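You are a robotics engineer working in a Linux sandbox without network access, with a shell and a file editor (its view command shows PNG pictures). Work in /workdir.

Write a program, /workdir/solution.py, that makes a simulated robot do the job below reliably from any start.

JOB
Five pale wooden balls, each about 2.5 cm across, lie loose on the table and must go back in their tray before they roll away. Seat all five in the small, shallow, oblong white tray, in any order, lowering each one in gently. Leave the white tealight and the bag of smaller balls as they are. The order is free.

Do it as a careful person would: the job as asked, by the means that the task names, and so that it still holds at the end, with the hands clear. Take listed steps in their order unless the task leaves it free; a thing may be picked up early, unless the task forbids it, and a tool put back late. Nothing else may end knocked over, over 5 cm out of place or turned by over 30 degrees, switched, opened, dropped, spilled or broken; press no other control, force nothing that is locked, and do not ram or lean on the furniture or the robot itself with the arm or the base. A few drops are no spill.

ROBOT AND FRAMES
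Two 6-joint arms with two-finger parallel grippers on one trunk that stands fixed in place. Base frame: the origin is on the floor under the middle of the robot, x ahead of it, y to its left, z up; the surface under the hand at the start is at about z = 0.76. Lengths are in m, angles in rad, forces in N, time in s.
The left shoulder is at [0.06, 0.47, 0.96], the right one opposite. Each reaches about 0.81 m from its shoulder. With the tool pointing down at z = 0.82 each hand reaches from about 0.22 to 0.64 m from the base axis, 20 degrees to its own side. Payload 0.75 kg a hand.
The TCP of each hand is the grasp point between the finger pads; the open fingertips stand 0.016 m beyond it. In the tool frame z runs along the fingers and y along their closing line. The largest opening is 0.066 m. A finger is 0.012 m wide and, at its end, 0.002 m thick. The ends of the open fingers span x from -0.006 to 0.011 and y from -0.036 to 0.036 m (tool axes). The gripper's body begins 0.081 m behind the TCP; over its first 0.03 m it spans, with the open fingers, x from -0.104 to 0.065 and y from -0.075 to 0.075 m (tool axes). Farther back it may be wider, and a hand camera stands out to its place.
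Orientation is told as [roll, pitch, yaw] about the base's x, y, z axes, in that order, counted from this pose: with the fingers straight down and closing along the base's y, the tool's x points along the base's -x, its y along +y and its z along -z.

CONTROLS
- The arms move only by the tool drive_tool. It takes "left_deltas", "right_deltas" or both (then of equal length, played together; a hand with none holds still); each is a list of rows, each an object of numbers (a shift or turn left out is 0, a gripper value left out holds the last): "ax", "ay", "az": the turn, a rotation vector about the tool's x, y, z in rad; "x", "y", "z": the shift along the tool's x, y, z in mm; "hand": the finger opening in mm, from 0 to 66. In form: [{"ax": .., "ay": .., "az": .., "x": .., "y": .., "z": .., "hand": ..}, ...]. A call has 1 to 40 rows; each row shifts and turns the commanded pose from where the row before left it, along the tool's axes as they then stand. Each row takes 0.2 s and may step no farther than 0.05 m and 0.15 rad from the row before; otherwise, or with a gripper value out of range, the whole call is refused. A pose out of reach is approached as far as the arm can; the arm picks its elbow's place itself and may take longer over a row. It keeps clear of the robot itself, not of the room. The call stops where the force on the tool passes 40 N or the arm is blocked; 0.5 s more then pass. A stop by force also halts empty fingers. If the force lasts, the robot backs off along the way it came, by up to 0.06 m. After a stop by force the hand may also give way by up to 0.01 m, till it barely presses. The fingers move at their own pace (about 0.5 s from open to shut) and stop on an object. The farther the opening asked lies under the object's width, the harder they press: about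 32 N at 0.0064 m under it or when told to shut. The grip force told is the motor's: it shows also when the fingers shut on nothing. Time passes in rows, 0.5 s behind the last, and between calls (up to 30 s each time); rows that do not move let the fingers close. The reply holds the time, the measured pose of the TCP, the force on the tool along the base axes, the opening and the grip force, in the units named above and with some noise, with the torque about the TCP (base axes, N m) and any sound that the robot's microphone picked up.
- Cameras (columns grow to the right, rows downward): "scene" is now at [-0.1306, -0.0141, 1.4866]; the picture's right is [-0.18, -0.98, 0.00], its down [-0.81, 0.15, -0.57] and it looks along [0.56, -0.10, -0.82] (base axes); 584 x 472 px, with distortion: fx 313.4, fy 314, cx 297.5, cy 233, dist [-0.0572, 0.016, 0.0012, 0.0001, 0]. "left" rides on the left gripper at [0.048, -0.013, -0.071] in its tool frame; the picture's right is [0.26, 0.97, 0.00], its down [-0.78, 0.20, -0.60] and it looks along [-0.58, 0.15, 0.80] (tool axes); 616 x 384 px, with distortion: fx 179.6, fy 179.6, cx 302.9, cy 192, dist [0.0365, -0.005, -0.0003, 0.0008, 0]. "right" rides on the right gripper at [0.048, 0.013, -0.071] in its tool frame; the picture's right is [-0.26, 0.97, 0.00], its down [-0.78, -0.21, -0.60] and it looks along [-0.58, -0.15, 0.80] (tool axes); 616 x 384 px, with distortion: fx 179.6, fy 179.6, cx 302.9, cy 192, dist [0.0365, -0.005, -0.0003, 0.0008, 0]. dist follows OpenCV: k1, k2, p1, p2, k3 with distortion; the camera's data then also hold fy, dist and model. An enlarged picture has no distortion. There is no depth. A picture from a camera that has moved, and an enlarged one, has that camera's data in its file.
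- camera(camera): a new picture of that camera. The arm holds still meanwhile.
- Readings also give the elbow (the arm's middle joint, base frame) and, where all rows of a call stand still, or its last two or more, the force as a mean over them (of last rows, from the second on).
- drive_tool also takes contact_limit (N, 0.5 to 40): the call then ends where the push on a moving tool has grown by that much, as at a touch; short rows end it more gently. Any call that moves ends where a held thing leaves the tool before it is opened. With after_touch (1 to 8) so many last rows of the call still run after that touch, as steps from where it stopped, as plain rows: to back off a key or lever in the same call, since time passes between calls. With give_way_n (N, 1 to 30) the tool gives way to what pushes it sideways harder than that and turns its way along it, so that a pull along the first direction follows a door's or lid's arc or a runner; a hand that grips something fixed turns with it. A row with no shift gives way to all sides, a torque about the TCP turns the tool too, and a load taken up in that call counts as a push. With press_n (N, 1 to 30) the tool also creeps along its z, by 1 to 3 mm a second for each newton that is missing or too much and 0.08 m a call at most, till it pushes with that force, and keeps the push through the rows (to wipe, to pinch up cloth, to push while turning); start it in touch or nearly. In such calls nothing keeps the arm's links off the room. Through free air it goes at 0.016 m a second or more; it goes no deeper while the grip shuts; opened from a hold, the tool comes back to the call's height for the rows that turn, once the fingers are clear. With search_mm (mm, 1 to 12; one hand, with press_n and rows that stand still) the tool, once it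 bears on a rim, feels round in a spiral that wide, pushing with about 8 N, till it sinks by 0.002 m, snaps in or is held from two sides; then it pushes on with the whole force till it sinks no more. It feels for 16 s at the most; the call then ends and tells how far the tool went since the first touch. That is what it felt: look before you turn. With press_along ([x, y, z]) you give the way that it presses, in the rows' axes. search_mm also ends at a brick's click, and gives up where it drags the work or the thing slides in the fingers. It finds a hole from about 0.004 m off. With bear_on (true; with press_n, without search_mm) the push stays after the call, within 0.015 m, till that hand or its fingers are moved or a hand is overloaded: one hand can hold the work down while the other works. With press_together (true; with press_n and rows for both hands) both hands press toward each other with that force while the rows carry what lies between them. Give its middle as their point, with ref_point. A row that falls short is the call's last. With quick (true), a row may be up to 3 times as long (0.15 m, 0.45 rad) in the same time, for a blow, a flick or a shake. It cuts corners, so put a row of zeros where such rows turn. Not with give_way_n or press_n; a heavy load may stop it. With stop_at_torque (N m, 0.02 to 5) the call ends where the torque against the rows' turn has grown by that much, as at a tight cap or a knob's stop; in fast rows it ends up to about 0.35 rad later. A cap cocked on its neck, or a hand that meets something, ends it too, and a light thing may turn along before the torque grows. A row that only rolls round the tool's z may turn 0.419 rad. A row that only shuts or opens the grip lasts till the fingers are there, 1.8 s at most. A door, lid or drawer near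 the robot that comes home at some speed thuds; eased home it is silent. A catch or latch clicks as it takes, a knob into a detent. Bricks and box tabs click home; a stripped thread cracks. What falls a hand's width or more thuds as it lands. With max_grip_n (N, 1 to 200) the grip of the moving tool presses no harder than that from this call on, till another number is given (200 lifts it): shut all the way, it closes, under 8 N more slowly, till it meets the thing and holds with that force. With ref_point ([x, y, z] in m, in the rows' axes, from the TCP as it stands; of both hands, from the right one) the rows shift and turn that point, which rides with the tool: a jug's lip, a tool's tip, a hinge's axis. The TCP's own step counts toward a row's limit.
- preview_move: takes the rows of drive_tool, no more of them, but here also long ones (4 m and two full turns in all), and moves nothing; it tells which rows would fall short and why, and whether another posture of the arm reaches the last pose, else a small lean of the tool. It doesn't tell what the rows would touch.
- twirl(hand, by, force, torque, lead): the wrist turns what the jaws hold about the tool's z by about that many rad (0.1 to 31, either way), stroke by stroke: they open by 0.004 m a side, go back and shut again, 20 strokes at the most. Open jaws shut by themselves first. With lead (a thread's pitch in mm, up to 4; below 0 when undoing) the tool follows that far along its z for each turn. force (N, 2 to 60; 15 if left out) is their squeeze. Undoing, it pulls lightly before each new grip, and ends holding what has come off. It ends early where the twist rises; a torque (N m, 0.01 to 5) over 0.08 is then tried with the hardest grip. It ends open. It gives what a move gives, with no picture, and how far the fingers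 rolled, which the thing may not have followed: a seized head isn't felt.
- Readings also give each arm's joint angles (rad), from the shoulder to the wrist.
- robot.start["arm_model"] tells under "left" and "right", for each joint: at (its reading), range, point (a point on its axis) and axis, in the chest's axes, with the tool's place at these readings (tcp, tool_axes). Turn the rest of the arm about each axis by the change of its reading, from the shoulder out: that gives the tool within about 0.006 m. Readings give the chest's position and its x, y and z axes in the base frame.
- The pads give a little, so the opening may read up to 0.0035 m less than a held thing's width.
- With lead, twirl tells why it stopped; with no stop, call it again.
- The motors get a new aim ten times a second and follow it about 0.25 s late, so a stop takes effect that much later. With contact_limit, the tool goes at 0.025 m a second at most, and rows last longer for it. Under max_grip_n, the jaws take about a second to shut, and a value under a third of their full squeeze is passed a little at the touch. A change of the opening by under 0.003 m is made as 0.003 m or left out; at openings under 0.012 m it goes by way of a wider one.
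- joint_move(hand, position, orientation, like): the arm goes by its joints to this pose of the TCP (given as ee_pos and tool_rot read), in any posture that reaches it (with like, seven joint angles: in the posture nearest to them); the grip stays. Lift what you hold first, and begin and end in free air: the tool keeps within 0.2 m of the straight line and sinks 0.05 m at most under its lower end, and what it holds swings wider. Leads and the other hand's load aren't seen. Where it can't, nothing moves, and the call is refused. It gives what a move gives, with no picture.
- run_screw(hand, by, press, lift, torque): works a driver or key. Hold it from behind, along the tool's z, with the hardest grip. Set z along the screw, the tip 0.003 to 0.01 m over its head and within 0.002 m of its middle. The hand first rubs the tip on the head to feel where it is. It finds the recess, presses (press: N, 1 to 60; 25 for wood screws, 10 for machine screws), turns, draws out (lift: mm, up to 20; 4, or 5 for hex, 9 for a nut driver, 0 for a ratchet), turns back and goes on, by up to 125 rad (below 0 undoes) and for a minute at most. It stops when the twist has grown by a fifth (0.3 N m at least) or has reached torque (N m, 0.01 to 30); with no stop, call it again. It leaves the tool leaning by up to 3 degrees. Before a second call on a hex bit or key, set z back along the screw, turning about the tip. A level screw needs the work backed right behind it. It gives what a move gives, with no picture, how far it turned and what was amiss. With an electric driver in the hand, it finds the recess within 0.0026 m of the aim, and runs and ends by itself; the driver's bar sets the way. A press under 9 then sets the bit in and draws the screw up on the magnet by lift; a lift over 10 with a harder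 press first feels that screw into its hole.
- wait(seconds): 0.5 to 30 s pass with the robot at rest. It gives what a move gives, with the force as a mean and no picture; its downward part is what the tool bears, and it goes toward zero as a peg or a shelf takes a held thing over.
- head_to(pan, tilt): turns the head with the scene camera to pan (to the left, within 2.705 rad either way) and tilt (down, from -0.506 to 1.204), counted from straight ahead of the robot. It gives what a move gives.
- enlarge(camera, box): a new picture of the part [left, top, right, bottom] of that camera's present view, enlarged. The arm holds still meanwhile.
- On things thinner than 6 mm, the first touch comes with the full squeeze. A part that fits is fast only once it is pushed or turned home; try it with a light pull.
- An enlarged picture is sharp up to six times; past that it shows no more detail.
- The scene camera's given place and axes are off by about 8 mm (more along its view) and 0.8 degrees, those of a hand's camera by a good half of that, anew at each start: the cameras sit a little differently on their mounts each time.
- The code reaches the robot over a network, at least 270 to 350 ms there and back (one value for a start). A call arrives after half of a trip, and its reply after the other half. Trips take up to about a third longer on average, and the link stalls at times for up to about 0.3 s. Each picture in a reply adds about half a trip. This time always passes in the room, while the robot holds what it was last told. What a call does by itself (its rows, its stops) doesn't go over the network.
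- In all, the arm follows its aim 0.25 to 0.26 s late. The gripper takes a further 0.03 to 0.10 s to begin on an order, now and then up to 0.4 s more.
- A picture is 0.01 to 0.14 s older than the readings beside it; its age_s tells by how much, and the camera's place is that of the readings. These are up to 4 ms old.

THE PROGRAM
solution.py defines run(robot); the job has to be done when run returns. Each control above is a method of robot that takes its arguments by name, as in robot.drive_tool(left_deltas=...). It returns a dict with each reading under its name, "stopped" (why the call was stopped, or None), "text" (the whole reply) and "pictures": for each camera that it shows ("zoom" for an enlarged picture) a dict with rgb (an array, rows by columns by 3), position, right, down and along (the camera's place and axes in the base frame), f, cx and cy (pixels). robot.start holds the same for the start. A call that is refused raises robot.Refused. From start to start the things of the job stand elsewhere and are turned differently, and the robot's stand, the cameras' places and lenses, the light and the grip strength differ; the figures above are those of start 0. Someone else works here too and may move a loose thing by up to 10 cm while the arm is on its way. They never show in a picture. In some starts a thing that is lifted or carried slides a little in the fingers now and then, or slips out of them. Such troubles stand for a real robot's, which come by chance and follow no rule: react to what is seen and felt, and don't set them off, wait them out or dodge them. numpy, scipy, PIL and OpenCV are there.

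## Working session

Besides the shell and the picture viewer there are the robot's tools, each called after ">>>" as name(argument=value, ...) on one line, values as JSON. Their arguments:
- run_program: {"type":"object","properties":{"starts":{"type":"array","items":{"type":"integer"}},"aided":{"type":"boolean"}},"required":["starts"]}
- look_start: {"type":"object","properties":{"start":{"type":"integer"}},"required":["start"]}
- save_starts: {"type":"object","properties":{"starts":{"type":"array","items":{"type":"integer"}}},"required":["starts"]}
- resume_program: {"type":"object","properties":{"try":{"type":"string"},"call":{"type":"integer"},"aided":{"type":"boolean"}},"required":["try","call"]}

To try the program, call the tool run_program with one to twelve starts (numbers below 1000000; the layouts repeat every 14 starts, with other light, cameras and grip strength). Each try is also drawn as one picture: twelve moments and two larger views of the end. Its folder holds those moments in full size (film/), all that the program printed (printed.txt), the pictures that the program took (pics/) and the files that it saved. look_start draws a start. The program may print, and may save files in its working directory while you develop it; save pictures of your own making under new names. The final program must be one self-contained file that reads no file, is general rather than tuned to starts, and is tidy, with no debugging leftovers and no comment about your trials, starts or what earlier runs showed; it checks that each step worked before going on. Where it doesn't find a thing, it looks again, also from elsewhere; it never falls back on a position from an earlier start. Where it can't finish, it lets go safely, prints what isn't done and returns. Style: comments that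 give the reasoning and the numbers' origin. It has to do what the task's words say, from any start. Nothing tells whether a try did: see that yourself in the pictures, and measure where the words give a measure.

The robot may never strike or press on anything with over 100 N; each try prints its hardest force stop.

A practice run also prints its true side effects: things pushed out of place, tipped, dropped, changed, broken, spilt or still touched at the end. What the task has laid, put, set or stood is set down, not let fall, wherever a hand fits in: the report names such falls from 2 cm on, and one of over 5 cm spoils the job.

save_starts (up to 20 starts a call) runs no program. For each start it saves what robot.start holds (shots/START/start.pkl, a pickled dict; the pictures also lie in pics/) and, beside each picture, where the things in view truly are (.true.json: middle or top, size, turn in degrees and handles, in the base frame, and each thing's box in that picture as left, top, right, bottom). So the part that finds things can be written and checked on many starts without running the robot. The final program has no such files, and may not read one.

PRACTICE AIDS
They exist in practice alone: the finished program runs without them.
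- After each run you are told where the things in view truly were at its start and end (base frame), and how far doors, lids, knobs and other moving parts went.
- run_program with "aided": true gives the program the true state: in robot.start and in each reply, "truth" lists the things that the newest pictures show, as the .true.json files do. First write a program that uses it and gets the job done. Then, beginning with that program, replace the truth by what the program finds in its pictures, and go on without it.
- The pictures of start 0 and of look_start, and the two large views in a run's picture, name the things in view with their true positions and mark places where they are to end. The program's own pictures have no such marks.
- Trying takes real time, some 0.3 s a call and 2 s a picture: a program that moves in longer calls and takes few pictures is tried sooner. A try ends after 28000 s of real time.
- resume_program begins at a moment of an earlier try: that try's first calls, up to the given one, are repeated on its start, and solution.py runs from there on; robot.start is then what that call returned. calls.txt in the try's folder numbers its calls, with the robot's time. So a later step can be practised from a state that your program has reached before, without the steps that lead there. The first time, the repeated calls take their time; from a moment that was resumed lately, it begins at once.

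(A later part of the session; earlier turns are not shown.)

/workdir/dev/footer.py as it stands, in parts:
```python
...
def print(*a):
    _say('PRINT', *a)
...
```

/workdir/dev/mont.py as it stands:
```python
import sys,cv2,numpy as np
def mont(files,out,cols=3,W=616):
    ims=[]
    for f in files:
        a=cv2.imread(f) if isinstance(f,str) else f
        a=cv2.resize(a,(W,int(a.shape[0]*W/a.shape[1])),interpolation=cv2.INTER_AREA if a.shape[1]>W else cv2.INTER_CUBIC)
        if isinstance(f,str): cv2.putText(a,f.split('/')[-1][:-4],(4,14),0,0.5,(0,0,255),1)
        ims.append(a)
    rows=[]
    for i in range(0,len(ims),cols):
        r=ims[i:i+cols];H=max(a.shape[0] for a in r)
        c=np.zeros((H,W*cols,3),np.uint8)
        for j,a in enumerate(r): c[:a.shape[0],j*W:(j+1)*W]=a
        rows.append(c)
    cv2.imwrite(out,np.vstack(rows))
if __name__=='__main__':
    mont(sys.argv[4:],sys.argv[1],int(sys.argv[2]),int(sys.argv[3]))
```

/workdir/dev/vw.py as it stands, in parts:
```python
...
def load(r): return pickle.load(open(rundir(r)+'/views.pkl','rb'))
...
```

```bash
cd /workdir/dev && cat lg.sh; sh lg.sh 012_start62 'sight_tray|PRINT|survey|choose|lower|check_held|calibr|learn' 330; echo; sh lg.sh 012_start65 'sight_tray|PRINT|survey|choose|lower|check_held' 330; cat vw.py
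```

```text
grep -E "${2:-sight_tray|^lower|choose|PRINT|learn_twist|^survey|calibrate \[|STOP|sound|heard}" /workdir/runs/$1/log.txt | cut -c1-${3:-260}
survey [v7] tray ([452.6, -81.2], 9.5) loose [[318.0, 29.3], [358.8, 112.3], [344.8, -100.8], [471.6, -397.3], [382.2, -461.5]] seated [] tea [ 0.304 -0.252  0.775]
choose [v7] ('right', [318.0, 29.3, 772.5], None)
    10 20.8 calibrate right 6 [0.291, -0.3341, 0.8822] F6 0.0661 0.0  | off [1.0, -4.1, 2.2] 0.8
    13 23.6 calibrate right 2 [0.2921, -0.2983, 0.8818] F12 0.0661 0.0  | off [2.1, 1.7, 1.8] 0.5
calibrate [v9] ('right', True, [52.9, 15.1, -77.1])
learn_twist [v12] [ 2.3 -3.7  5.7]
sight_tray [v16] [ True  True] vs expected [-1.2, 1.4, -0.3] 0.5 err [2.9, -6.1, -0.6] -0.1 ev [(0, 0), (0, 0), (12, 0.64), (2, 0.6), (15, 0.74), (2, 0.61), (11, 0.64), (0, 0)] balls []
sight_tray [v17] [ True  True] vs expected [0.5, 0.3, 0.3] 0.5 err [3.5, -5.8, -0.3] 0.4 ev [(0, 0), (0, 0), (8, 0.69), (2, 0.73), (15, 0.74), (2, 0.64), (7, 0.64), (0, 0)] balls []
check_held [v18] [2.5, 0.0, 6.8]
    37 55.0 lower right 3 [0.387, -0.0822, 0.8126] F19 0.0194 17.3  | off [-1.0, 1.8, 3.2] 0.6
    38 57.1 lower right 6 [0.3903, -0.0838, 0.8008] F11 0.0194 17.7  | off [2.5, 0.2, 1.4] 0.2
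    39 58.9 lower right 5 [0.385, -0.0843, 0.7897] F7 0.0194 17.8  | off [-2.7, -0.5, -0.9] 0.4
    40 60.9 lower right 6 [0.3895, -0.0835, 0.7809] F13 0.0194 17.7  | off [1.7, 0.4, 0.4] 0.3
    41 62.3 lower right 3 [0.3898, -0.0835, 0.7805] F11 0.0194 17.8  | off [2.0, 0.7, 3.2] 0.8
    42 63.3 lower right 1 [0.3898, -0.0836, 0.7806] F9 0.0194 17.9 
    44 65.9 lower right 3 [0.3881, -0.0845, 0.7879] F9 0.0323 0.1  | off [-1.5, -1.3, -3.0] 0.6
    45 67.8 lower right 5 [0.3912, -0.0838, 0.8204] F9 0.0323 0.1  | off [1.5, -0.5, -0.4] 0.2
lower [v18] at [385.3, -84.2, 775.7] lean 5 roll 2
survey [v23] tray ([453.0, -87.2], 10.5) loose [[358.8, 112.3], [344.8, -100.9], [471.6, -397.3], [382.2, -461.5]] seated [[-50.7, 6.3]] tea [ 0.304 -0.252  0.775]
choose [v23] ('right', [471.6, -397.3, 772.5], None)
learn_twist [v26] [-0.3 -4.1  7.9]
sight_tray [v33] [ True  True] vs expected [-4.7, 4.0, 0.2] 3.5 err [-1.3, -2.1, -1.1] 3.0 ev [(0, 0), (0, 0), (10, 0.43), (2, 0.5), (15, 0.73), (2, 0.7), (9, 0.7), (0, 0)] balls [[-50.1, 7.4]]
sight_tray [v34] [False  True] vs expected [0.8, -4.5, 0.3] -0.0 err [-0.6, -6.6, -0.8] 3.0 ev [(5, 0.23), (0, 0), (19, 0.58), (0, 0), (0, 0), (0, 0), (18, 0.59), (2, 0.38)] balls []
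check_held [v35] [1.5, -0.0, 6.0]
    81 124.9 lower right 3 [0.4822, -0.0682, 0.8023] F11 0.0232 18.3  | off [-0.9, -0.9, -4.1] 0.4
    82 126.6 lower right 4 [0.4828, -0.0696, 0.7974] F17 0.0232 18.0  | off [-0.1, -2.3, 1.0] 0.5
    83 128.4 lower right 5 [0.484, -0.0649, 0.7893] F7 0.0232 17.9  | off [0.6, 2.7, 2.1] 0.7
    84 130.6 lower right 7 [0.4852, -0.0654, 0.7803] F8 0.0232 18.5  | off [1.7, 2.2, 3.1] 0.7
    85 131.6 lower right 1 [0.485, -0.0656, 0.7802] F8 0.0232 18.0 
    87 134.2 lower right 3 [0.4865, -0.0664, 0.7905] F8 0.0323 0.1  | off [1.9, -0.8, 0.3] 0.2
    88 136.3 lower right 6 [0.4829, -0.0632, 0.8205] F9 0.0323 0.0  | off [-1.9, 2.3, 0.2] 0.4
lower [v35] at [477.9, -64.1, 774.7] lean 15 roll 0
survey [v40] tray ([451.8, -88.1], 10.2) loose [[358.8, 112.3], [344.8, -100.9], [382.2, -461.5]] seated [[52.0, 5.7], [-50.3, 6.1]] tea [ 0.304 -0.252  0.775]
choose [v40] ('right', [382.2, -461.5, 772.5], None)
learn_twist [v43] [-0.6 -3.2  6.8]
sight_tray [v47] [ True  True] vs expected [2.7, -4.3, 0.6] 2.5 err [1.2, -6.3, -1.3] 1.7 ev [(9, 0.35), (0, 0), (1, 0.08), (2, 0.47), (15, 0.7), (2, 0.64), (34, 0.73), (2, 0.12)] balls [[-50.7, 7.7], [50.6, 6.5]]
sight_tray [v48] [ True  True] vs expected [-0.8, -0.7, -0.2] 0.3 err [0.3, -7.1, -1.5] 2.0 ev [(5, 0.34), (0, 0), (11, 0.0), (0, 0), (0, 0), (0, 0), (32, 0.69), (2, 0.64)] balls [[-51.1, 7.6]]
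check_held [v49] [1.7, -0.0, -2.8]
    116 183.2 lower right 3 [0.4654, -0.087, 0.8072] F7 0.0201 17.9  | off [1.2, -0.1, 1.1] 0.2
    117 184.9 lower right 4 [0.4654, -0.0867, 0.7964] F8 0.0201 18.1  | off [1.2, 0.2, 0.3] 0.3
    118 186.5 lower right 4 [0.4637, -0.0869, 0.7868] F8 0.0201 18.4  | off [-0.5, -0.2, -0.4] 0.3
    119 188.3 lower right 5 [0.464, -0.0878, 0.7809] F20 0.0201 17.9  | off [-0.0, -1.1, 3.7] 0.4
    120 189.3 lower right 1 [0.4641, -0.0877, 0.7809] F9 0.0201 18.4 
    122 191.7 lower right 3 [0.4622, -0.0885, 0.787] F20 0.0319 0.1  | off [-1.9, -0.9, -4.0] 0.5
    123 193.7 lower right 6 [0.4652, -0.0863, 0.822] F10 0.0319 0.0  | off [1.0, 1.5, 1.2] 0.2
lower [v49] at [462.3, -88.5, 774.1] lean 5 roll -4
survey [v54] tray ([449.1, -86.9], 10.2) loose [[358.8, 112.3], [344.8, -100.8]] seated [[30.7, -16.1], [54.4, 5.2], [-48.2, 5.8]] tea [ 0.304 -0.252  0.775]
choose [v54] ('right', [344.8, -100.8, 772.5], None)
learn_twist [v57] [ 1.7 -2.8  7.3]
sight_tray [v61] [ True  True] vs expected [-0.8, 2.4, -0.0] 2.7 err [0.6, -3.7, -0.9] 2.0 ev [(13, 0.46), (0, 0), (0, 0), (0, 0), (13, 0.65), (2, 0.58), (34, 0.74), (2, 0.64)] balls [[29.9, -14.9], [53.5, 6.7], [-47.7, 7.4]]
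sight_tray [v62] [ True  True] vs expected [0.4, 0.5, -0.5] -0.5 err [1.0, -3.3, -1.4] 1.5 ev [(15, 0.31), (0, 0), (6, -0.28), (0, 0), (7, 0.71), (2, 0.74), (34, 0.54), (2, 0.12)] balls [[30.5, -14.3], [53.9, 7.3]]
check_held [v63] [4.3, -0.0, 6.2]
    152 242.1 lower right 3 [0.397, -0.0999, 0.81] F6 0.0232 18.3  | off [-1.0, 0.4, 1.9] 0.1
    153 243.9 lower right 5 [0.3985, -0.1006, 0.7976] F6 0.0232 18.4  | off [0.4, -0.2, -0.5] 0.5
    154 245.6 lower right 4 [0.397, -0.1033, 0.7863] F10 0.0232 19.0  | off [-0.7, -3.2, -3.0] 0.7
    155 247.2 lower right 4 [0.3964, -0.0995, 0.7812] F16 0.0232 18.0  | off [-1.5, 0.8, 2.1] 0.4
    156 248.2 lower right 1 [0.3965, -0.0993, 0.7812] F11 0.0232 18.3 
    158 250.8 lower right 3 [0.3962, -0.0995, 0.7901] F12 0.0323 0.0  | off [-0.3, -0.2, -1.1] 0.3
    159 253.0 lower right 6 [0.3988, -0.0974, 0.8242] F9 0.0323 0.1  | off [2.2, 2.0, 3.1] 0.2
lower [v63] at [398.8, -103.6, 775.1] lean 5 roll -4
survey [v68] tray ([447.8, -86.4], 10.0) loose [[358.8, 112.3]] seated [[55.8, 5.0], [-35.8, -17.5], [32.2, -16.4], [-46.3, 7.2]] tea [ 0.304 -0.252  0.775]
choose [v68] ('left', [358.8, 112.3, 772.5], None)
    167 271.8 calibrate left 6 [0.2887, 0.3342, 0.8831] F5 0.0661 0.0  | off [-1.3, 4.2, 3.1] 0.5
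    170 274.6 calibrate left 2 [0.2905, 0.3027, 0.8803] F12 0.0661 0.1  | off [0.5, 2.7, 0.3] 0.4
calibrate [v70] ('left', True, [50.4, -12.2, -75.7])
learn_twist [v73] [ 1.   0.5 -3.9]
sight_tray [v77] [False  True] vs expected [-20.7, -5.5, 1.4] -1.4 err [-20.4, -9.7, 1.0] -1.4 ev [(10, -0.16), (2, -0.0), (27, 0.59), (0, 0), (0, 0), (1, -0.19), (11, 0.14), (0, 0)] balls [[67.7, 4.1], [-33.2, 7.5], [-23.8, -17.6]]
PRINT Looking again: the tray is no longer where it was.
survey [v82] tray ([447.8, -86.5], 9.9) loose [] seated [[55.8, 5.1], [32.3, -16.2], [-35.8, -17.6], [-46.4, 7.3]] tea [ 0.304 -0.252  0.775]
sight_tray [v83] [False  True] vs expected [-23.6, -5.4, 1.8] -1.6 err [-23.3, -9.7, 1.4] -1.7 ev [(9, -0.11), (2, -0.3), (27, 0.6), (0, 0), (0, 0), (0, 0), (12, 0.17), (0, 0)] balls [[70.2, 4.7], [-30.2, 7.4], [-20.7, -17.5]]
PRINT Looking again: the tray is no longer where it was.
survey [v88] tray ([447.8, -86.5], 9.9) loose [] seated [[32.2, -16.2], [55.7, 5.1], [-35.8, -17.5], [-46.3, 7.3]] tea [ 0.304 -0.252  0.775]
check_held [v89] [2.6, -0.0, 6.7]
    207 346.6 lower left 3 [0.4389, 0.3053, 0.8072] F8 0.019 20.0  | off [-0.6, -2.2, 0.5] 0.2
    208 348.4 lower left 5 [0.4401, 0.3089, 0.7967] F7 0.019 20.2  | off [0.6, 1.4, -0.0] 0.6
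    209 350.3 lower left 5 [0.4368, 0.3072, 0.786] F7 0.019 19.3  | off [-2.5, -0.2, -1.7] 0.9
    210 351.9 lower left 4 [0.4393, 0.3074, 0.7784] F8 0.019 19.4  | off [-0.2, -0.1, 0.7] 0.2
    211 353.3 lower left 3 [0.4421, 0.3078, 0.778] F13 0.019 19.5  | off [2.6, 0.1, 3.2] 0.8
    212 354.3 lower left 1 [0.4422, 0.3078, 0.778] F9 0.019 19.6 
    214 357.4 lower left 3 [0.4426, 0.3075, 0.7883] F11 0.0441 0.0  | off [0.5, -0.1, 0.4] 0.3
    215 359.0 lower left 4 [0.4417, 0.3076, 0.8175] F11 0.0441 0.1  | off [-0.4, 0.0, -0.5] 0.3
lower [v89] at [437.1, 305.6, 772.1] lean 10 roll 0
survey [v94] tray ([447.8, -86.5], 9.9) loose [[459.4, 299.5]] seated [[55.8, 5.1], [32.3, -16.3], [-35.7, -17.5], [-46.3, 7.1]] tea [ 0.304 -0.252  0.775]
choose [v94] ('left', [459.4, 299.5, 772.5], None)
learn_twist [v97] [ 0.7 -0.5 -2.6]
sight_tray [v101] [False  True] vs expected [-0.7, -1.8, -0.3] -1.9 err [-0.4, -6.1, -1.3] -2.0 ev [(10, -0.11), (2, 0.02), (33, 0.6), (0, 0), (12, -0.15), (2, -0.05), (6, -0.27), (0, 0)] balls [[-50.8, 5.2], [54.0, 3.9], [-40.4, -20.9]]
PRINT Looking again: the tray is no longer where it was.
survey [v106] tray ([447.8, -86.5], 9.9) loose [] seated [[55.8, 5.1], [32.2, -16.2], [-35.8, -17.3], [-46.3, 7.2]] tea [ 0.304 -0.252  0.775]
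sight_tray [v107] [ True  True] vs expected [-6.5, -3.4, -0.0] -1.6 err [-6.2, -7.7, -1.1] -1.7 ev [(11, -0.22), (2, -0.09), (31, 0.66), (0, 0), (11, 0.55), (2, 0.03), (8, -0.26), (0, 0)] balls [[59.6, 3.3], [-45.5, 5.3], [-35.2, -20.6]]
sight_tray [v108] [ True  True] vs expected [0.8, -0.5, 0.5] 0.0 err [-5.4, -8.1, -0.6] -1.6 ev [(12, -0.28), (2, -0.22), (32, 0.63), (0, 0), (15, 0.41), (2, -0.07), (7, -0.24), (0, 0)] balls [[59.2, 3.4], [-45.8, 5.3], [-35.5, -20.6]]
check_held [v109] [5.8, 0.0, -2.4]
    251 425.2 lower left 3 [0.4249, -0.0739, 0.8121] F30 0.0201 18.7  | off [-1.5, 0.0, 1.2] 0.2
    252 427.1 lower left 5 [0.4264, -0.0756, 0.8014] F26 0.0201 19.1  | off [0.1, -1.7, 0.5] 0.2
    253 428.9 lower left 5 [0.4249, -0.0733, 0.7893] F9 0.0201 19.1  | off [-1.4, 0.6, -2.6] 0.5
    254 430.5 lower left 4 [0.4275, -0.0764, 0.7869] F22 0.0201 19.1  | off [1.1, -2.6, 5.0] 0.9
    255 431.5 lower left 1 [0.4277, -0.0763, 0.787] F28 0.0201 19.2 
    257 434.2 lower left 3 [0.4289, -0.0747, 0.7973] F9 0.0323 0.0  | off [1.4, 1.7, 0.3] 0.5
    258 436.1 lower left 5 [0.4279, -0.0774, 0.8303] F19 0.0323 0.0  | off [0.2, -1.0, 3.3] 0.3
lower [v109] at [420.9, -70.3, 775.0] lean 25 roll 6
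survey [v114] tray ([444.1, -87.9], 9.8) loose [] seated [[58.4, 5.8], [5.0, 8.4], [-33.2, -16.8], [35.0, -15.7], [-43.0, 8.0]] tea [ 0.304 -0.252  0.775]
choose [v114] None
PRINT All five balls lie in the tray.

survey [v7] tray ([428.5, -58.4], 89.6) loose [[311.7, 220.1], [453.7, 60.0], [333.1, -20.2], [413.7, -230.7], [433.7, -174.5]] seated [] tea [ 0.326 -0.15   0.775]
choose [v7] ('right', [333.1, -20.2, 772.5], None)
sight_tray [v16] [ True  True] vs expected [-2.1, 1.8, 1.1] 1.6 err [-2.5, 5.7, -2.3] 1.2 ev [(0, 0), (0, 0), (11, 0.73), (2, 0.74), (15, 0.73), (2, 0.71), (20, 0.37), (0, 0)] balls []
sight_tray [v17] [ True  True] vs expected [0.9, -0.2, -0.2] -0.2 err [-1.6, 5.5, -2.5] 1.0 ev [(0, 0), (0, 0), (9, 0.72), (2, 0.72), (15, 0.72), (2, 0.7), (18, 0.34), (0, 0)] balls []
check_held [v18] [1.1, -0.0, 6.4]
    36 54.8 lower right 2 [0.4212, -0.0954, 0.8077] F4 0.0232 18.9  | off [-0.1, 0.6, 1.2] 0.4
    37 56.7 lower right 5 [0.4223, -0.0973, 0.7973] F8 0.0232 19.3  | off [1.1, -1.3, 0.8] 0.3
    38 58.5 lower right 5 [0.4181, -0.097, 0.7843] F8 0.0232 19.1  | off [-3.1, -1.0, -3.2] 0.7
    39 60.2 lower right 4 [0.4204, -0.0964, 0.7799] F19 0.0232 19.4  | off [-0.8, -0.4, 2.4] 0.5
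    40 61.2 lower right 1 [0.4207, -0.0962, 0.78] F13 0.0232 19.2 
    42 63.9 lower right 3 [0.4212, -0.0967, 0.7912] F19 0.0322 0.0  | off [0.5, -0.5, 1.2] 0.2
    43 65.7 lower right 5 [0.4205, -0.0963, 0.8202] F9 0.0322 0.2  | off [-0.2, -0.1, 0.2] 0.3
lower [v18] at [421.3, -96.5, 772.6] lean 5 roll -2
survey [v23] tray ([425.6, -57.9], 89.1) loose [[311.7, 220.1], [453.8, 60.0], [413.6, -230.7], [433.7, -174.5]] seated [[-55.9, -2.4]] tea [ 0.326 -0.15   0.775]
choose [v23] ('right', [413.6, -230.7, 772.5], None)
sight_tray [v30] [ True  True] vs expected [-0.9, 0.5, 0.0] 0.5 err [-3.3, 6.7, -1.1] 0.6 ev [(0, 0), (0, 0), (14, 0.74), (2, 0.71), (15, 0.75), (2, 0.6), (20, 0.14), (0, 0)] balls [[-54.1, -2.4]]
sight_tray [v31] [False  True] vs expected [0.6, 1.0, -1.6] -0.9 err [-2.7, 7.6, -2.7] -0.3 ev [(4, 0.33), (2, 0.56), (13, 0.74), (0, 0), (0, 0), (0, 0), (22, 0.43), (0, 0)] balls []
check_held [v32] [1.6, -0.0, 6.2]
    71 112.8 lower right 2 [0.425, 0.0083, 0.809] F24 0.0232 18.6  | off [1.9, -0.3, 0.0] 0.4
    72 114.8 lower right 6 [0.4236, 0.0094, 0.7997] F9 0.0232 17.8  | off [0.5, 0.8, 0.7] 0.3
    73 116.4 lower right 4 [0.4223, 0.0088, 0.7892] F10 0.0232 17.7  | off [-0.8, 0.2, -0.8] 0.3
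    74 118.5 lower right 5 [0.4228, 0.0107, 0.7831] F12 0.0232 17.9  | off [-0.3, 2.1, 3.2] 0.5
    75 119.5 lower right 1 [0.4228, 0.0108, 0.7822] F13 0.0232 17.9 
    77 122.4 lower right 3 [0.4226, 0.0092, 0.7909] F10 0.0322 0.0  | off [-0.2, -1.6, -1.3] 0.4
    78 124.3 lower right 5 [0.4232, 0.0106, 0.8217] F10 0.0322 0.0  | off [0.4, -0.2, -0.5] 0.5
lower [v32] at [423.4, 8.6, 774.9] lean 15 roll -4
survey [v37] tray ([423.6, -56.7], 89.0) loose [[311.7, 220.1], [453.8, 60.0], [433.7, -174.5]] seated [[-56.8, -4.0], [53.8, -8.1]] tea [ 0.326 -0.15   0.775]
choose [v37] ('right', [433.7, -174.5, 772.5], None)
sight_tray [v44] [ True  True] vs expected [1.9, -0.9, -1.0] 2.6 err [-1.5, 4.9, -3.3] 1.6 ev [(13, 0.59), (2, 0.49), (34, 0.73), (2, 0.53), (11, 0.44), (0, 0), (0, 0), (0, 0)] balls [[-55.9, -3.7], [53.1, -8.6]]
sight_tray [v45] [ True  True] vs expected [1.5, 1.4, -0.4] -0.0 err [0.0, 6.4, -3.7] 1.6 ev [(6, 0.69), (2, 0.69), (34, 0.74), (2, 0.56), (12, 0.43), (0, 0), (7, 0.38), (0, 0)] balls [[-56.2, -3.2]]
check_held [v46] [2.8, -0.0, 5.4]
    106 170.1 lower right 3 [0.401, -0.003, 0.808] F26 0.0232 18.6  | off [0.1, -0.2, 1.3] 0.4
    107 172.0 lower right 5 [0.4022, -0.0025, 0.7973] F8 0.0232 18.5  | off [1.3, 0.3, 0.6] 0.2
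    108 173.6 lower right 4 [0.402, -0.0045, 0.7851] F6 0.0232 18.6  | off [1.2, -1.7, -2.6] 0.3
    109 175.2 lower right 4 [0.3977, -0.0001, 0.7795] F8 0.0232 18.4  | off [-3.2, 2.7, 1.8] 0.2
    110 176.9 lower right 4 [0.3992, 0.0003, 0.7788] F22 0.0232 18.5  | off [-1.7, 3.1, 4.1] 0.6
    111 177.9 lower right 1 [0.3995, 0.0004, 0.779] F12 0.0232 18.2 
    113 181.4 lower right 3 [0.4024, -0.006, 0.7852] F10 0.0322 0.2  | off [3.0, -6.5, -3.7] 0.8
    114 183.4 lower right 6 [0.3974, 0.0035, 0.8193] F10 0.0322 0.1  | off [-2.0, 3.0, 0.4] 0.6
lower [v46] at [397.9, -2.1, 773.7] lean 5 roll 4
survey [v51] tray ([425.6, -59.6], 89.0) loose [[311.8, 220.1], [453.7, 60.0]] seated [[-54.0, -3.7], [56.5, -7.8], [43.8, 21.5]] tea [ 0.326 -0.15   0.775]
choose [v51] ('left', [311.8, 220.1, 772.5], None)
sight_tray [v60] [False  True] vs expected [2.6, 0.4, 0.7] 0.6 err [-0.7, 6.4, 0.3] -0.4 ev [(15, -0.07), (2, -0.38), (7, 0.71), (0, 0), (0, 0), (2, -0.09), (17, -0.08), (2, -0.18)] balls [[50.4, -7.7], [39.8, 20.1]]
PRINT Looking again: the tray is no longer where it was.
survey [v65] tray ([425.6, -59.6], 89.0) loose [[453.7, 60.0]] seated [[-54.0, -3.7], [56.5, -7.9], [43.8, 21.4]] tea [ 0.326 -0.15   0.775]
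sight_tray [v66] [ True  True] vs expected [1.6, -5.0, 0.9] 0.7 err [-1.7, 1.0, 0.6] -0.3 ev [(15, 0.65), (2, 0.69), (5, 0.71), (0, 0), (0, 0), (0, 0), (18, -0.07), (2, 0.19)] balls [[54.5, -7.7]]
sight_tray [v67] [ True  True] vs expected [-1.1, 0.2, 0.3] -0.5 err [-2.9, 1.2, 0.9] -0.8 ev [(5, 0.7), (0, 0), (22, 0.73), (1, 0.69), (0, 0), (0, 0), (15, 0.59), (2, 0.38)] balls [[55.2, -7.9], [42.8, 20.8]]
check_held [v68] [2.4, 0.0, 5.5]
    158 262.5 lower left 2 [0.4281, -0.0487, 0.8055] F10 0.0232 18.8  | off [0.4, -1.2, -0.9] 0.5
    159 264.6 lower left 5 [0.429, -0.0471, 0.7976] F10 0.0232 18.6  | off [1.3, 0.3, 1.3] 0.5
    160 266.5 lower left 5 [0.4268, -0.0444, 0.7822] F19 0.0232 17.8  | off [-0.7, 3.2, -5.2] 0.8
    161 267.9 lower left 3 [0.4271, -0.0508, 0.7819] F29 0.0232 18.2  | off [-0.8, -3.4, 4.6] 0.6
    162 268.9 lower left 1 [0.4275, -0.0516, 0.7823] F22 0.0232 18.7 
    164 271.9 lower left 3 [0.4279, -0.0519, 0.7999] F10 0.0322 0.1  | off [0.5, -0.3, 7.6] 0.4
    165 273.6 lower left 4 [0.4268, -0.0515, 0.8198] F11 0.0322 0.0  | off [-0.5, 0.2, -2.6] 0.2
lower [v68] at [422.1, -49.9, 775.7] lean 20 roll -0
survey [v73] tray ([425.6, -59.6], 89.1) loose [[453.8, 60.0]] seated [[-54.0, -3.6], [-4.2, -5.7], [56.5, -7.9], [43.8, 21.5]] tea [ 0.326 -0.15   0.775]
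choose [v73] ('left', [453.8, 60.0, 772.5], None)
sight_tray [v80] [ True  True] vs expected [-0.7, 0.4, 0.2] 0.1 err [-2.4, 1.4, 0.3] -0.9 ev [(15, 0.74), (2, 0.72), (11, 0.74), (0, 0), (3, -0.27), (2, -0.14), (20, 0.45), (2, 0.46)] balls [[54.4, -8.0], [42.0, 20.9]]
sight_tray [v81] [False  True] vs expected [-0.0, 3.8, 0.2] -0.3 err [-2.4, 5.3, 0.5] -1.2 ev [(8, -0.15), (0, 0), (16, 0.69), (0, 0), (0, 0), (2, -0.11), (18, 0.56), (2, -0.35)] balls [[50.5, -7.7], [38.3, 21.0]]
check_held [v82] [0.9, 0.0, 5.6]
    193 320.0 lower left 2 [0.4269, -0.0244, 0.8079] F22 0.0232 18.2  | off [0.1, -1.6, 1.1] 0.4
    194 321.9 lower left 5 [0.4265, -0.0227, 0.7949] F9 0.0232 18.3  | off [-0.2, 0.3, -2.0] 0.2
    195 323.3 lower left 3 [0.4269, -0.023, 0.7869] F11 0.0232 18.4  | off [0.2, 0.1, -1.0] 0.3
    196 325.1 lower left 5 [0.4285, -0.0231, 0.7818] F15 0.0232 18.1  | off [1.7, -0.2, 4.0] 0.5
    197 326.2 lower left 1 [0.4286, -0.0232, 0.7818] F5 0.0232 18.8 
    199 329.3 lower left 3 [0.4284, -0.0242, 0.796] F10 0.0322 0.0  | off [-0.2, -0.9, 4.1] 0.2
    200 331.1 lower left 5 [0.4293, -0.0239, 0.8236] F12 0.0322 0.1  | off [0.6, -0.7, 1.8] 0.4
lower [v82] at [423.1, -25.7, 776.1] lean 15 roll 4
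survey [v87] tray ([422.4, -61.3], 89.0) loose [] seated [[-53.1, -6.5], [-3.2, -8.5], [57.3, -10.6], [26.7, -10.3], [44.6, 17.9]] tea [ 0.326 -0.15   0.775]
choose [v87] None
PRINT All five balls lie in the tray.
import pickle,sys,numpy as np,cv2,importlib,glob
sys.path.insert(0,'/workdir/dev')
from mont import mont
import main as M
np.set_printoptions(precision=4,suppress=True,linewidth=200)
def rundir(r):
    g=sorted(glob.glob(f'/workdir/runs/{r}'))+sorted(glob.glob(f'/workdir/runs/{r}*'))
    return g[0]
def load(r): return pickle.load(open(rundir(r)+'/views.pkl','rb'))
def rgb(rec): return cv2.imdecode(rec['png'],1)
def view(rec):
    p=dict(rec['pic']); p['rgb']=rgb(rec)
    v=M.View(p,rec['position'],rec['axes'])
    if 'hidden' in rec:
        m=np.unpackbits(rec['hidden'])[:v.light.size].reshape(v.light.shape)>0; v.light[m]=v.warmth[m]=np.nan
    return v
def outline(t,inset=0):
    a=np.linspace(0,np.pi/2,6); P=[]
    H=M.TRAY_HALF-M.TRAY_CORNER; r=M.TRAY_CORNER-inset
    for k,(sx,sy) in enumerate([(1,1),(-1,1),(-1,-1),(1,-1)]):
        for b in a+k*np.pi/2: P.append([sx*H[0]+r*np.cos(b),sy*H[1]+r*np.sin(b),0])
    P=np.array(P); Q=[]
    for i in range(len(P)):
        for s in np.linspace(0,1,8,endpoint=False): Q.append(P[i]*(1-s)+P[(i+1)%len(P)]*s)
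    return t.to_base(np.array(Q))
def draw(rec,idx='',stretch=False,marks=True):
    v=view(rec); im=np.ascontiguousarray(rgb(rec)[...,::-1])
    if stretch:
        g=im.astype(float); lo=np.percentile(g[g.mean(2)>100],1) if (g.mean(2)>100).any() else 0; hi=np.percentile(g,99.5)
        im=np.clip((g-lo)/(hi-lo+1)*255,0,255).astype(np.uint8)
    if marks:
      for name,a,k,r in rec['calls']:
        if name=='find_balls':
            for b in r:
                o=v.project(v.rings(b['centre'],[1],24)[:,0]); 
                for p in o: cv2.circle(im,tuple(int(x) for x in p),1,(0,0,255),-1)
        if name=='refine_tray':
            t=M.Tray(**r[0])
            for p in v.project(outline(t)): cv2.circle(im,tuple(int(x) for x in p),1,(0,160,0),-1)
    cv2.putText(im,f"{idx} {rec['stack'][-2]}",(5,18),0,0.55,(255,0,255),2)
    return im
if __name__=='__main__':
    V=load(sys.argv[1]); opts=[a for a in sys.argv[2:] if not a.isdigit()]; ids=[int(a) for a in sys.argv[2:] if a.isdigit()]
    cols=2 if len(ids)<=6 else 3
    mont([draw(V[i],i,'s' in opts,'n' not in opts) for i in ids],'/workdir/tmp.png',cols,616 if cols==2 else 500)
```

```bash
cd /workdir/dev && python3 vw.py 012_start62 77 101 107 108 && cp ../tmp.png ../tmp1.png && python3 vw.py 012_start65 60 66 80 81
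```

```text
(no output)
```

View /workdir/tmp1.png

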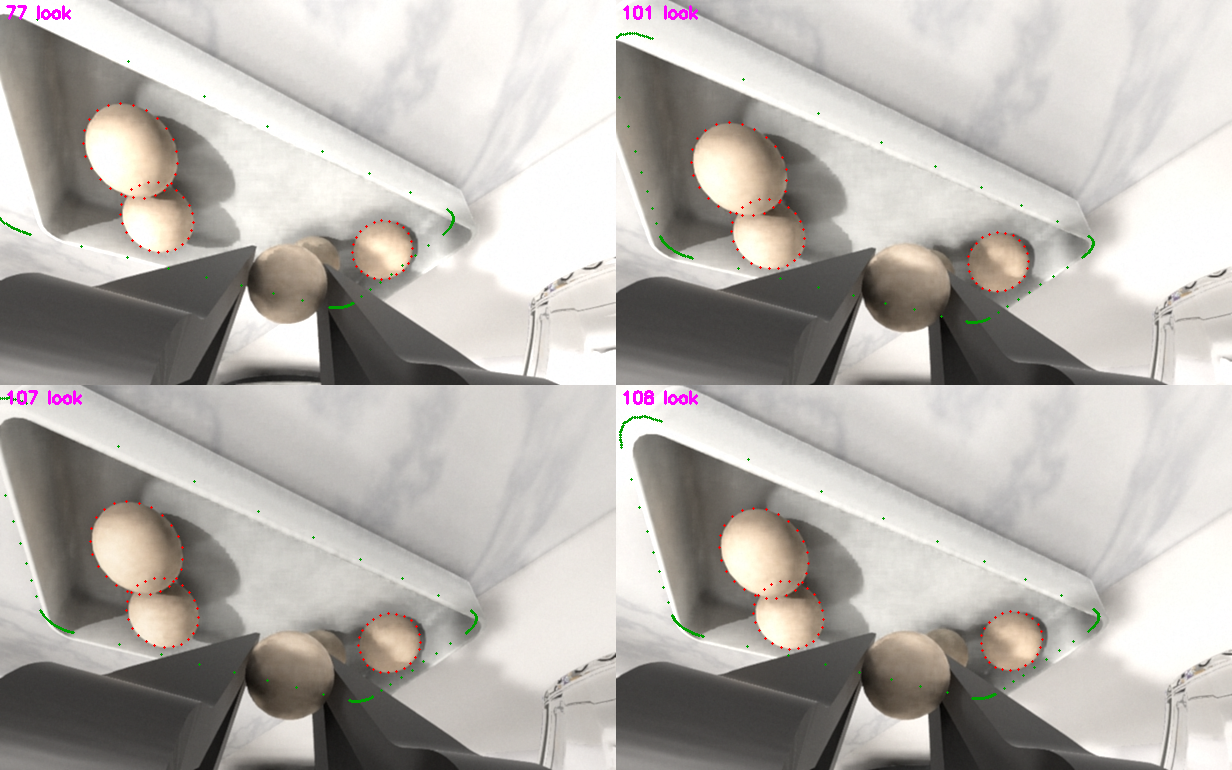

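View /workdir/tmp.png

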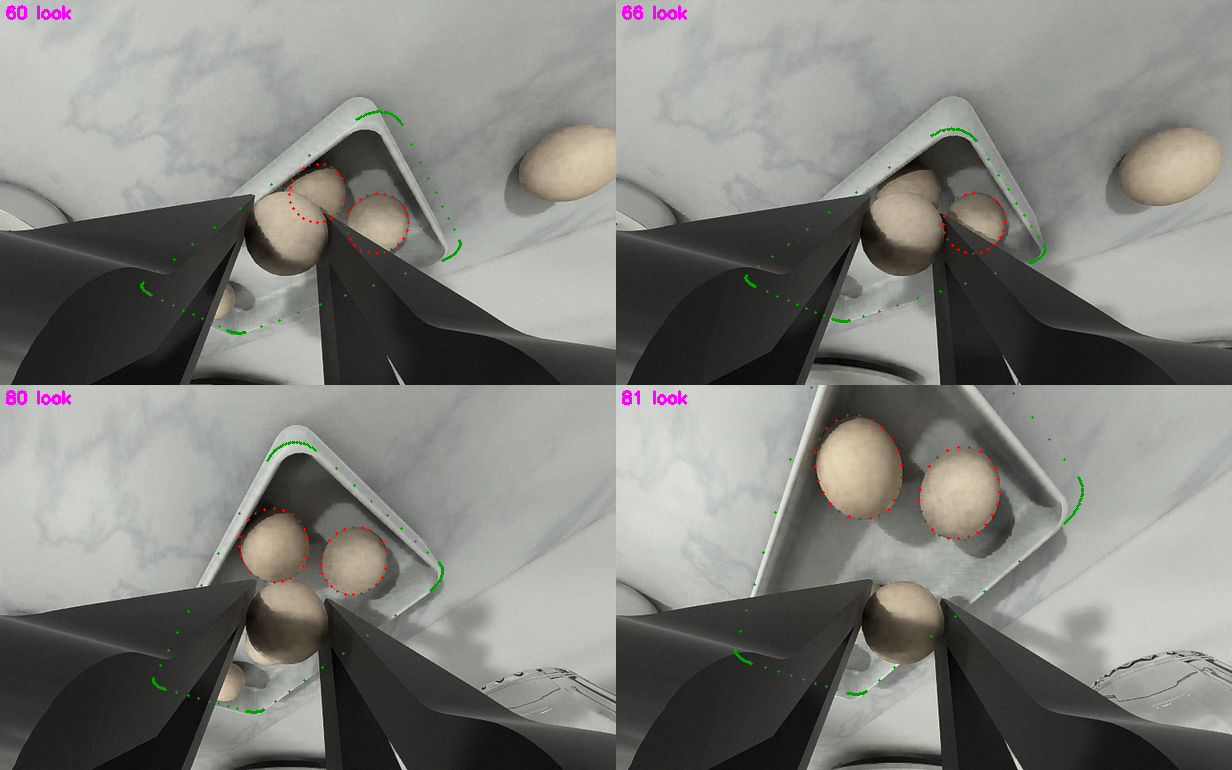

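```bash
cd /workdir/dev && cat > t30.py <<'EOF'
import sys
from vw import *
def show(run, ids):
    V=load(run)
    for i in ids:
        rec=V[i]; T=rec['truth'].get('ball tray')
        print('---',run,i,'true',T)
        for name,a,k,r in rec['calls']:
            if name=='search_tray':
                print(' search from',a[0],a[1],np.degrees(a[2]).round(0),'->',round(float(r[0]),3),r[1]['centre'],np.degrees(r[1]['yaw']).round(1))
            if name=='refine_tray':
                print(' refine ->',r[0]['centre'],np.degrees(r[0]['yaw']).round(1),[(len(x),round(float(np.mean(x)),2) if len(x) else 0) for x in r[1]])
show('012_start65',[60,66,80,81]); show('012_start62',[77,83,101,107,108])
EOF
python3 t30.py; cat t27.py; cat mkset.py; ls set | head -3; ls set | wc -l
```

```text
--- 012_start65 60 true ([0.419, -0.051, 0.772], -90.0)
 search from [ 0.4157 -0.045   0.7837] 0.05 [79. 81. 83. 85. 87. 89. 91. 93. 95. 97. 99.] -> 0.133 [ 0.4197 -0.047   0.7837] 89.0
 refine -> [ 0.4183 -0.0446  0.7843] 89.6 [(15, -0.07), (2, -0.38), (7, 0.71), (0, 0), (0, 0), (2, -0.09), (17, -0.08), (2, -0.18)]
--- 012_start65 66 true ([0.419, -0.051, 0.772], -90.0)
 search from [ 0.4156 -0.045   0.7837] 0.05 [79. 81. 83. 85. 87. 89. 91. 93. 95. 97. 99.] -> 0.117 [ 0.4176 -0.049   0.7837] 89.0
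 refine -> [ 0.4173 -0.05    0.7846] 89.7 [(15, 0.65), (2, 0.69), (5, 0.71), (0, 0), (0, 0), (0, 0), (18, -0.07), (2, 0.19)]
--- 012_start65 80 true ([0.419, -0.051, 0.772], -90.0)
 search from [ 0.4173 -0.05    0.7841] 0.05 [79. 81. 83. 85. 87. 89. 91. 93. 95. 97. 99.] -> 0.237 [ 0.4173 -0.049   0.7841] 89.1
 refine -> [ 0.4166 -0.0496  0.7843] 89.1 [(15, 0.74), (2, 0.72), (11, 0.74), (0, 0), (3, -0.27), (2, -0.14), (20, 0.45), (2, 0.46)]
--- 012_start65 81 true ([0.419, -0.051, 0.772], -90.0)
 search from [ 0.4166 -0.0496  0.7843] 0.007 [85. 86. 87. 88. 88. 89. 90. 91. 92. 92. 93.] -> 0.24 [ 0.4166 -0.0486  0.7843] 88.3
 refine -> [ 0.4166 -0.0457  0.7845] 88.8 [(8, -0.15), (0, 0), (16, 0.69), (0, 0), (0, 0), (2, -0.11), (18, 0.56), (2, -0.35)]
--- 012_start62 77 true ([0.428, -0.074, 0.772], -170.0)
 search from [ 0.4283 -0.0783  0.7836] 0.05 [-0.  2.  4.  6.  8. 10. 12. 14. 16. 18. 20.] -> 0.128 [ 0.4073 -0.0843  0.7836] 8.0
 refine -> [ 0.4076 -0.0837  0.785 ] 8.6 [(10, -0.16), (2, -0.0), (27, 0.59), (0, 0), (0, 0), (1, -0.19), (11, 0.14), (0, 0)]
--- 012_start62 83 true ([0.428, -0.074, 0.772], -170.0)
 search from [ 0.4283 -0.0783  0.7836] 0.05 [-0.  2.  4.  6.  8. 10. 12. 14. 16. 18. 20.] -> 0.133 [ 0.4073 -0.0843  0.7836] 7.9
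 refine -> [ 0.4047 -0.0837  0.7854] 8.3 [(9, -0.11), (2, -0.3), (27, 0.6), (0, 0), (0, 0), (0, 0), (12, 0.17), (0, 0)]
--- 012_start62 101 true ([0.428, -0.074, 0.772], -170.0)
 search from [ 0.4283 -0.0783  0.783 ] 0.05 [-0.  2.  4.  6.  8. 10. 12. 14. 16. 18. 20.] -> 0.13 [ 0.4273 -0.0793  0.783 ] 7.9
 refine -> [ 0.4276 -0.0801  0.7827] 8.0 [(10, -0.11), (2, 0.02), (33, 0.6), (0, 0), (12, -0.15), (2, -0.05), (6, -0.27), (0, 0)]
--- 012_start62 107 true ([0.428, -0.074, 0.772], -170.0)
 search from [ 0.4283 -0.0783  0.783 ] 0.05 [-0.  2.  4.  6.  8. 10. 12. 14. 16. 18. 20.] -> 0.146 [ 0.4213 -0.0813  0.783 ] 7.9
 refine -> [ 0.4218 -0.0817  0.7829] 8.3 [(11, -0.22), (2, -0.09), (31, 0.66), (0, 0), (11, 0.55), (2, 0.03), (8, -0.26), (0, 0)]
--- 012_start62 108 true ([0.428, -0.074, 0.772], -170.0)
 search from [ 0.4218 -0.0817  0.7829] 0.007 [ 4.  5.  6.  7.  8.  8.  9. 10. 11. 12. 12.] -> 0.179 [ 0.4228 -0.0817  0.7829] 8.3
 refine -> [ 0.4226 -0.0821  0.7834] 8.4 [(12, -0.28), (2, -0.22), (32, 0.63), (0, 0), (15, 0.41), (2, -0.07), (7, -0.24), (0, 0)]
# regression of the present main.py on the recorded tray views
from vw import *
import time
H=[]; t0=time.time()
for f in sorted(glob.glob('set/*.pkl')):
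    if len(sys.argv)>1 and not any(a in f for a in sys.argv[1:]): continue
    E=[]; bad=[]
    for rec in pickle.load(open(f,'rb')):
        c=[c for c in rec['calls'] if c[0]=='search_tray']; a=c[len(c)//2][1]; T=rec['truth'].get('ball tray')
        if a[1]>0.1 or not T: continue
        v=view(rec); guess=M.Tray(a[0],np.mean(a[2]))
        if 'hidden' in rec:
            if a[1]<0.01: continue
            t,clear=M.fit_tray(v,guess,a[1])
            pos,ax=rec['tool']; ball=pos+ax@rec['held']
            true=M.Tray(np.array(T[0]),np.radians(T[1])+np.pi*round((t.yaw-np.radians(T[1]))/np.pi))
            e=(t.to_local(ball)-true.to_local(ball))[:2]*1000
            bad.append((e.round().astype(int).tolist(),)+(() if clear.all() else (rec['id'][1],clear)))
        else:
            t=M.fit_tray(v,guess,0.015,(0.97,0.985,1,1.015,1.03))[0]; t=M.Tray(v.at_height(t.centre,M.RIM_Z),t.yaw)
            E.append((t.centre-T[0])[:2]*1000)
        if 'hidden' not in rec:
            n=sum(t.outside_by(p)<0 for p in M.balls_by_tray(v,t)); true=M.Tray(np.array(T[0]),np.radians(T[1]))
            m=sum(b[2]<0.78 and true.outside_by(np.array(b))<0 for b in rec['truth']['balls'])
            if n!=m: print('COUNT',rec['id'],n,m)
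    print(f[4:-4],np.median(E,0).round(1),np.ptp(E,axis=0).round(1),*bad)
print(time.time()-t0)
# collect tray views (hand and head) from runs into small pickles
from vw import *
import os
os.makedirs('set',exist_ok=True)
for d in sorted(glob.glob('/workdir/runs/01*')+glob.glob('/workdir/runs/0[2-9]*')):
    name=os.path.basename(d)
    if not os.path.exists(d+'/views.pkl') or os.path.exists(f'set/{name}.pkl'): continue
    V=pickle.load(open(d+'/views.pkl','rb')); out=[]
    for i,r in enumerate(V):
        r['id']=(name,i); r['truth'].pop('raw',None)
        if any(c[0]=='search_tray' for c in r['calls']): out.append(r)
    pickle.dump(out,open(f'set/{name}.pkl','wb')); print(name,len(out),sum('hidden' in r for r in out))
010_start30.pkl
010_start31.pkl
010_start42.pkl
16
```

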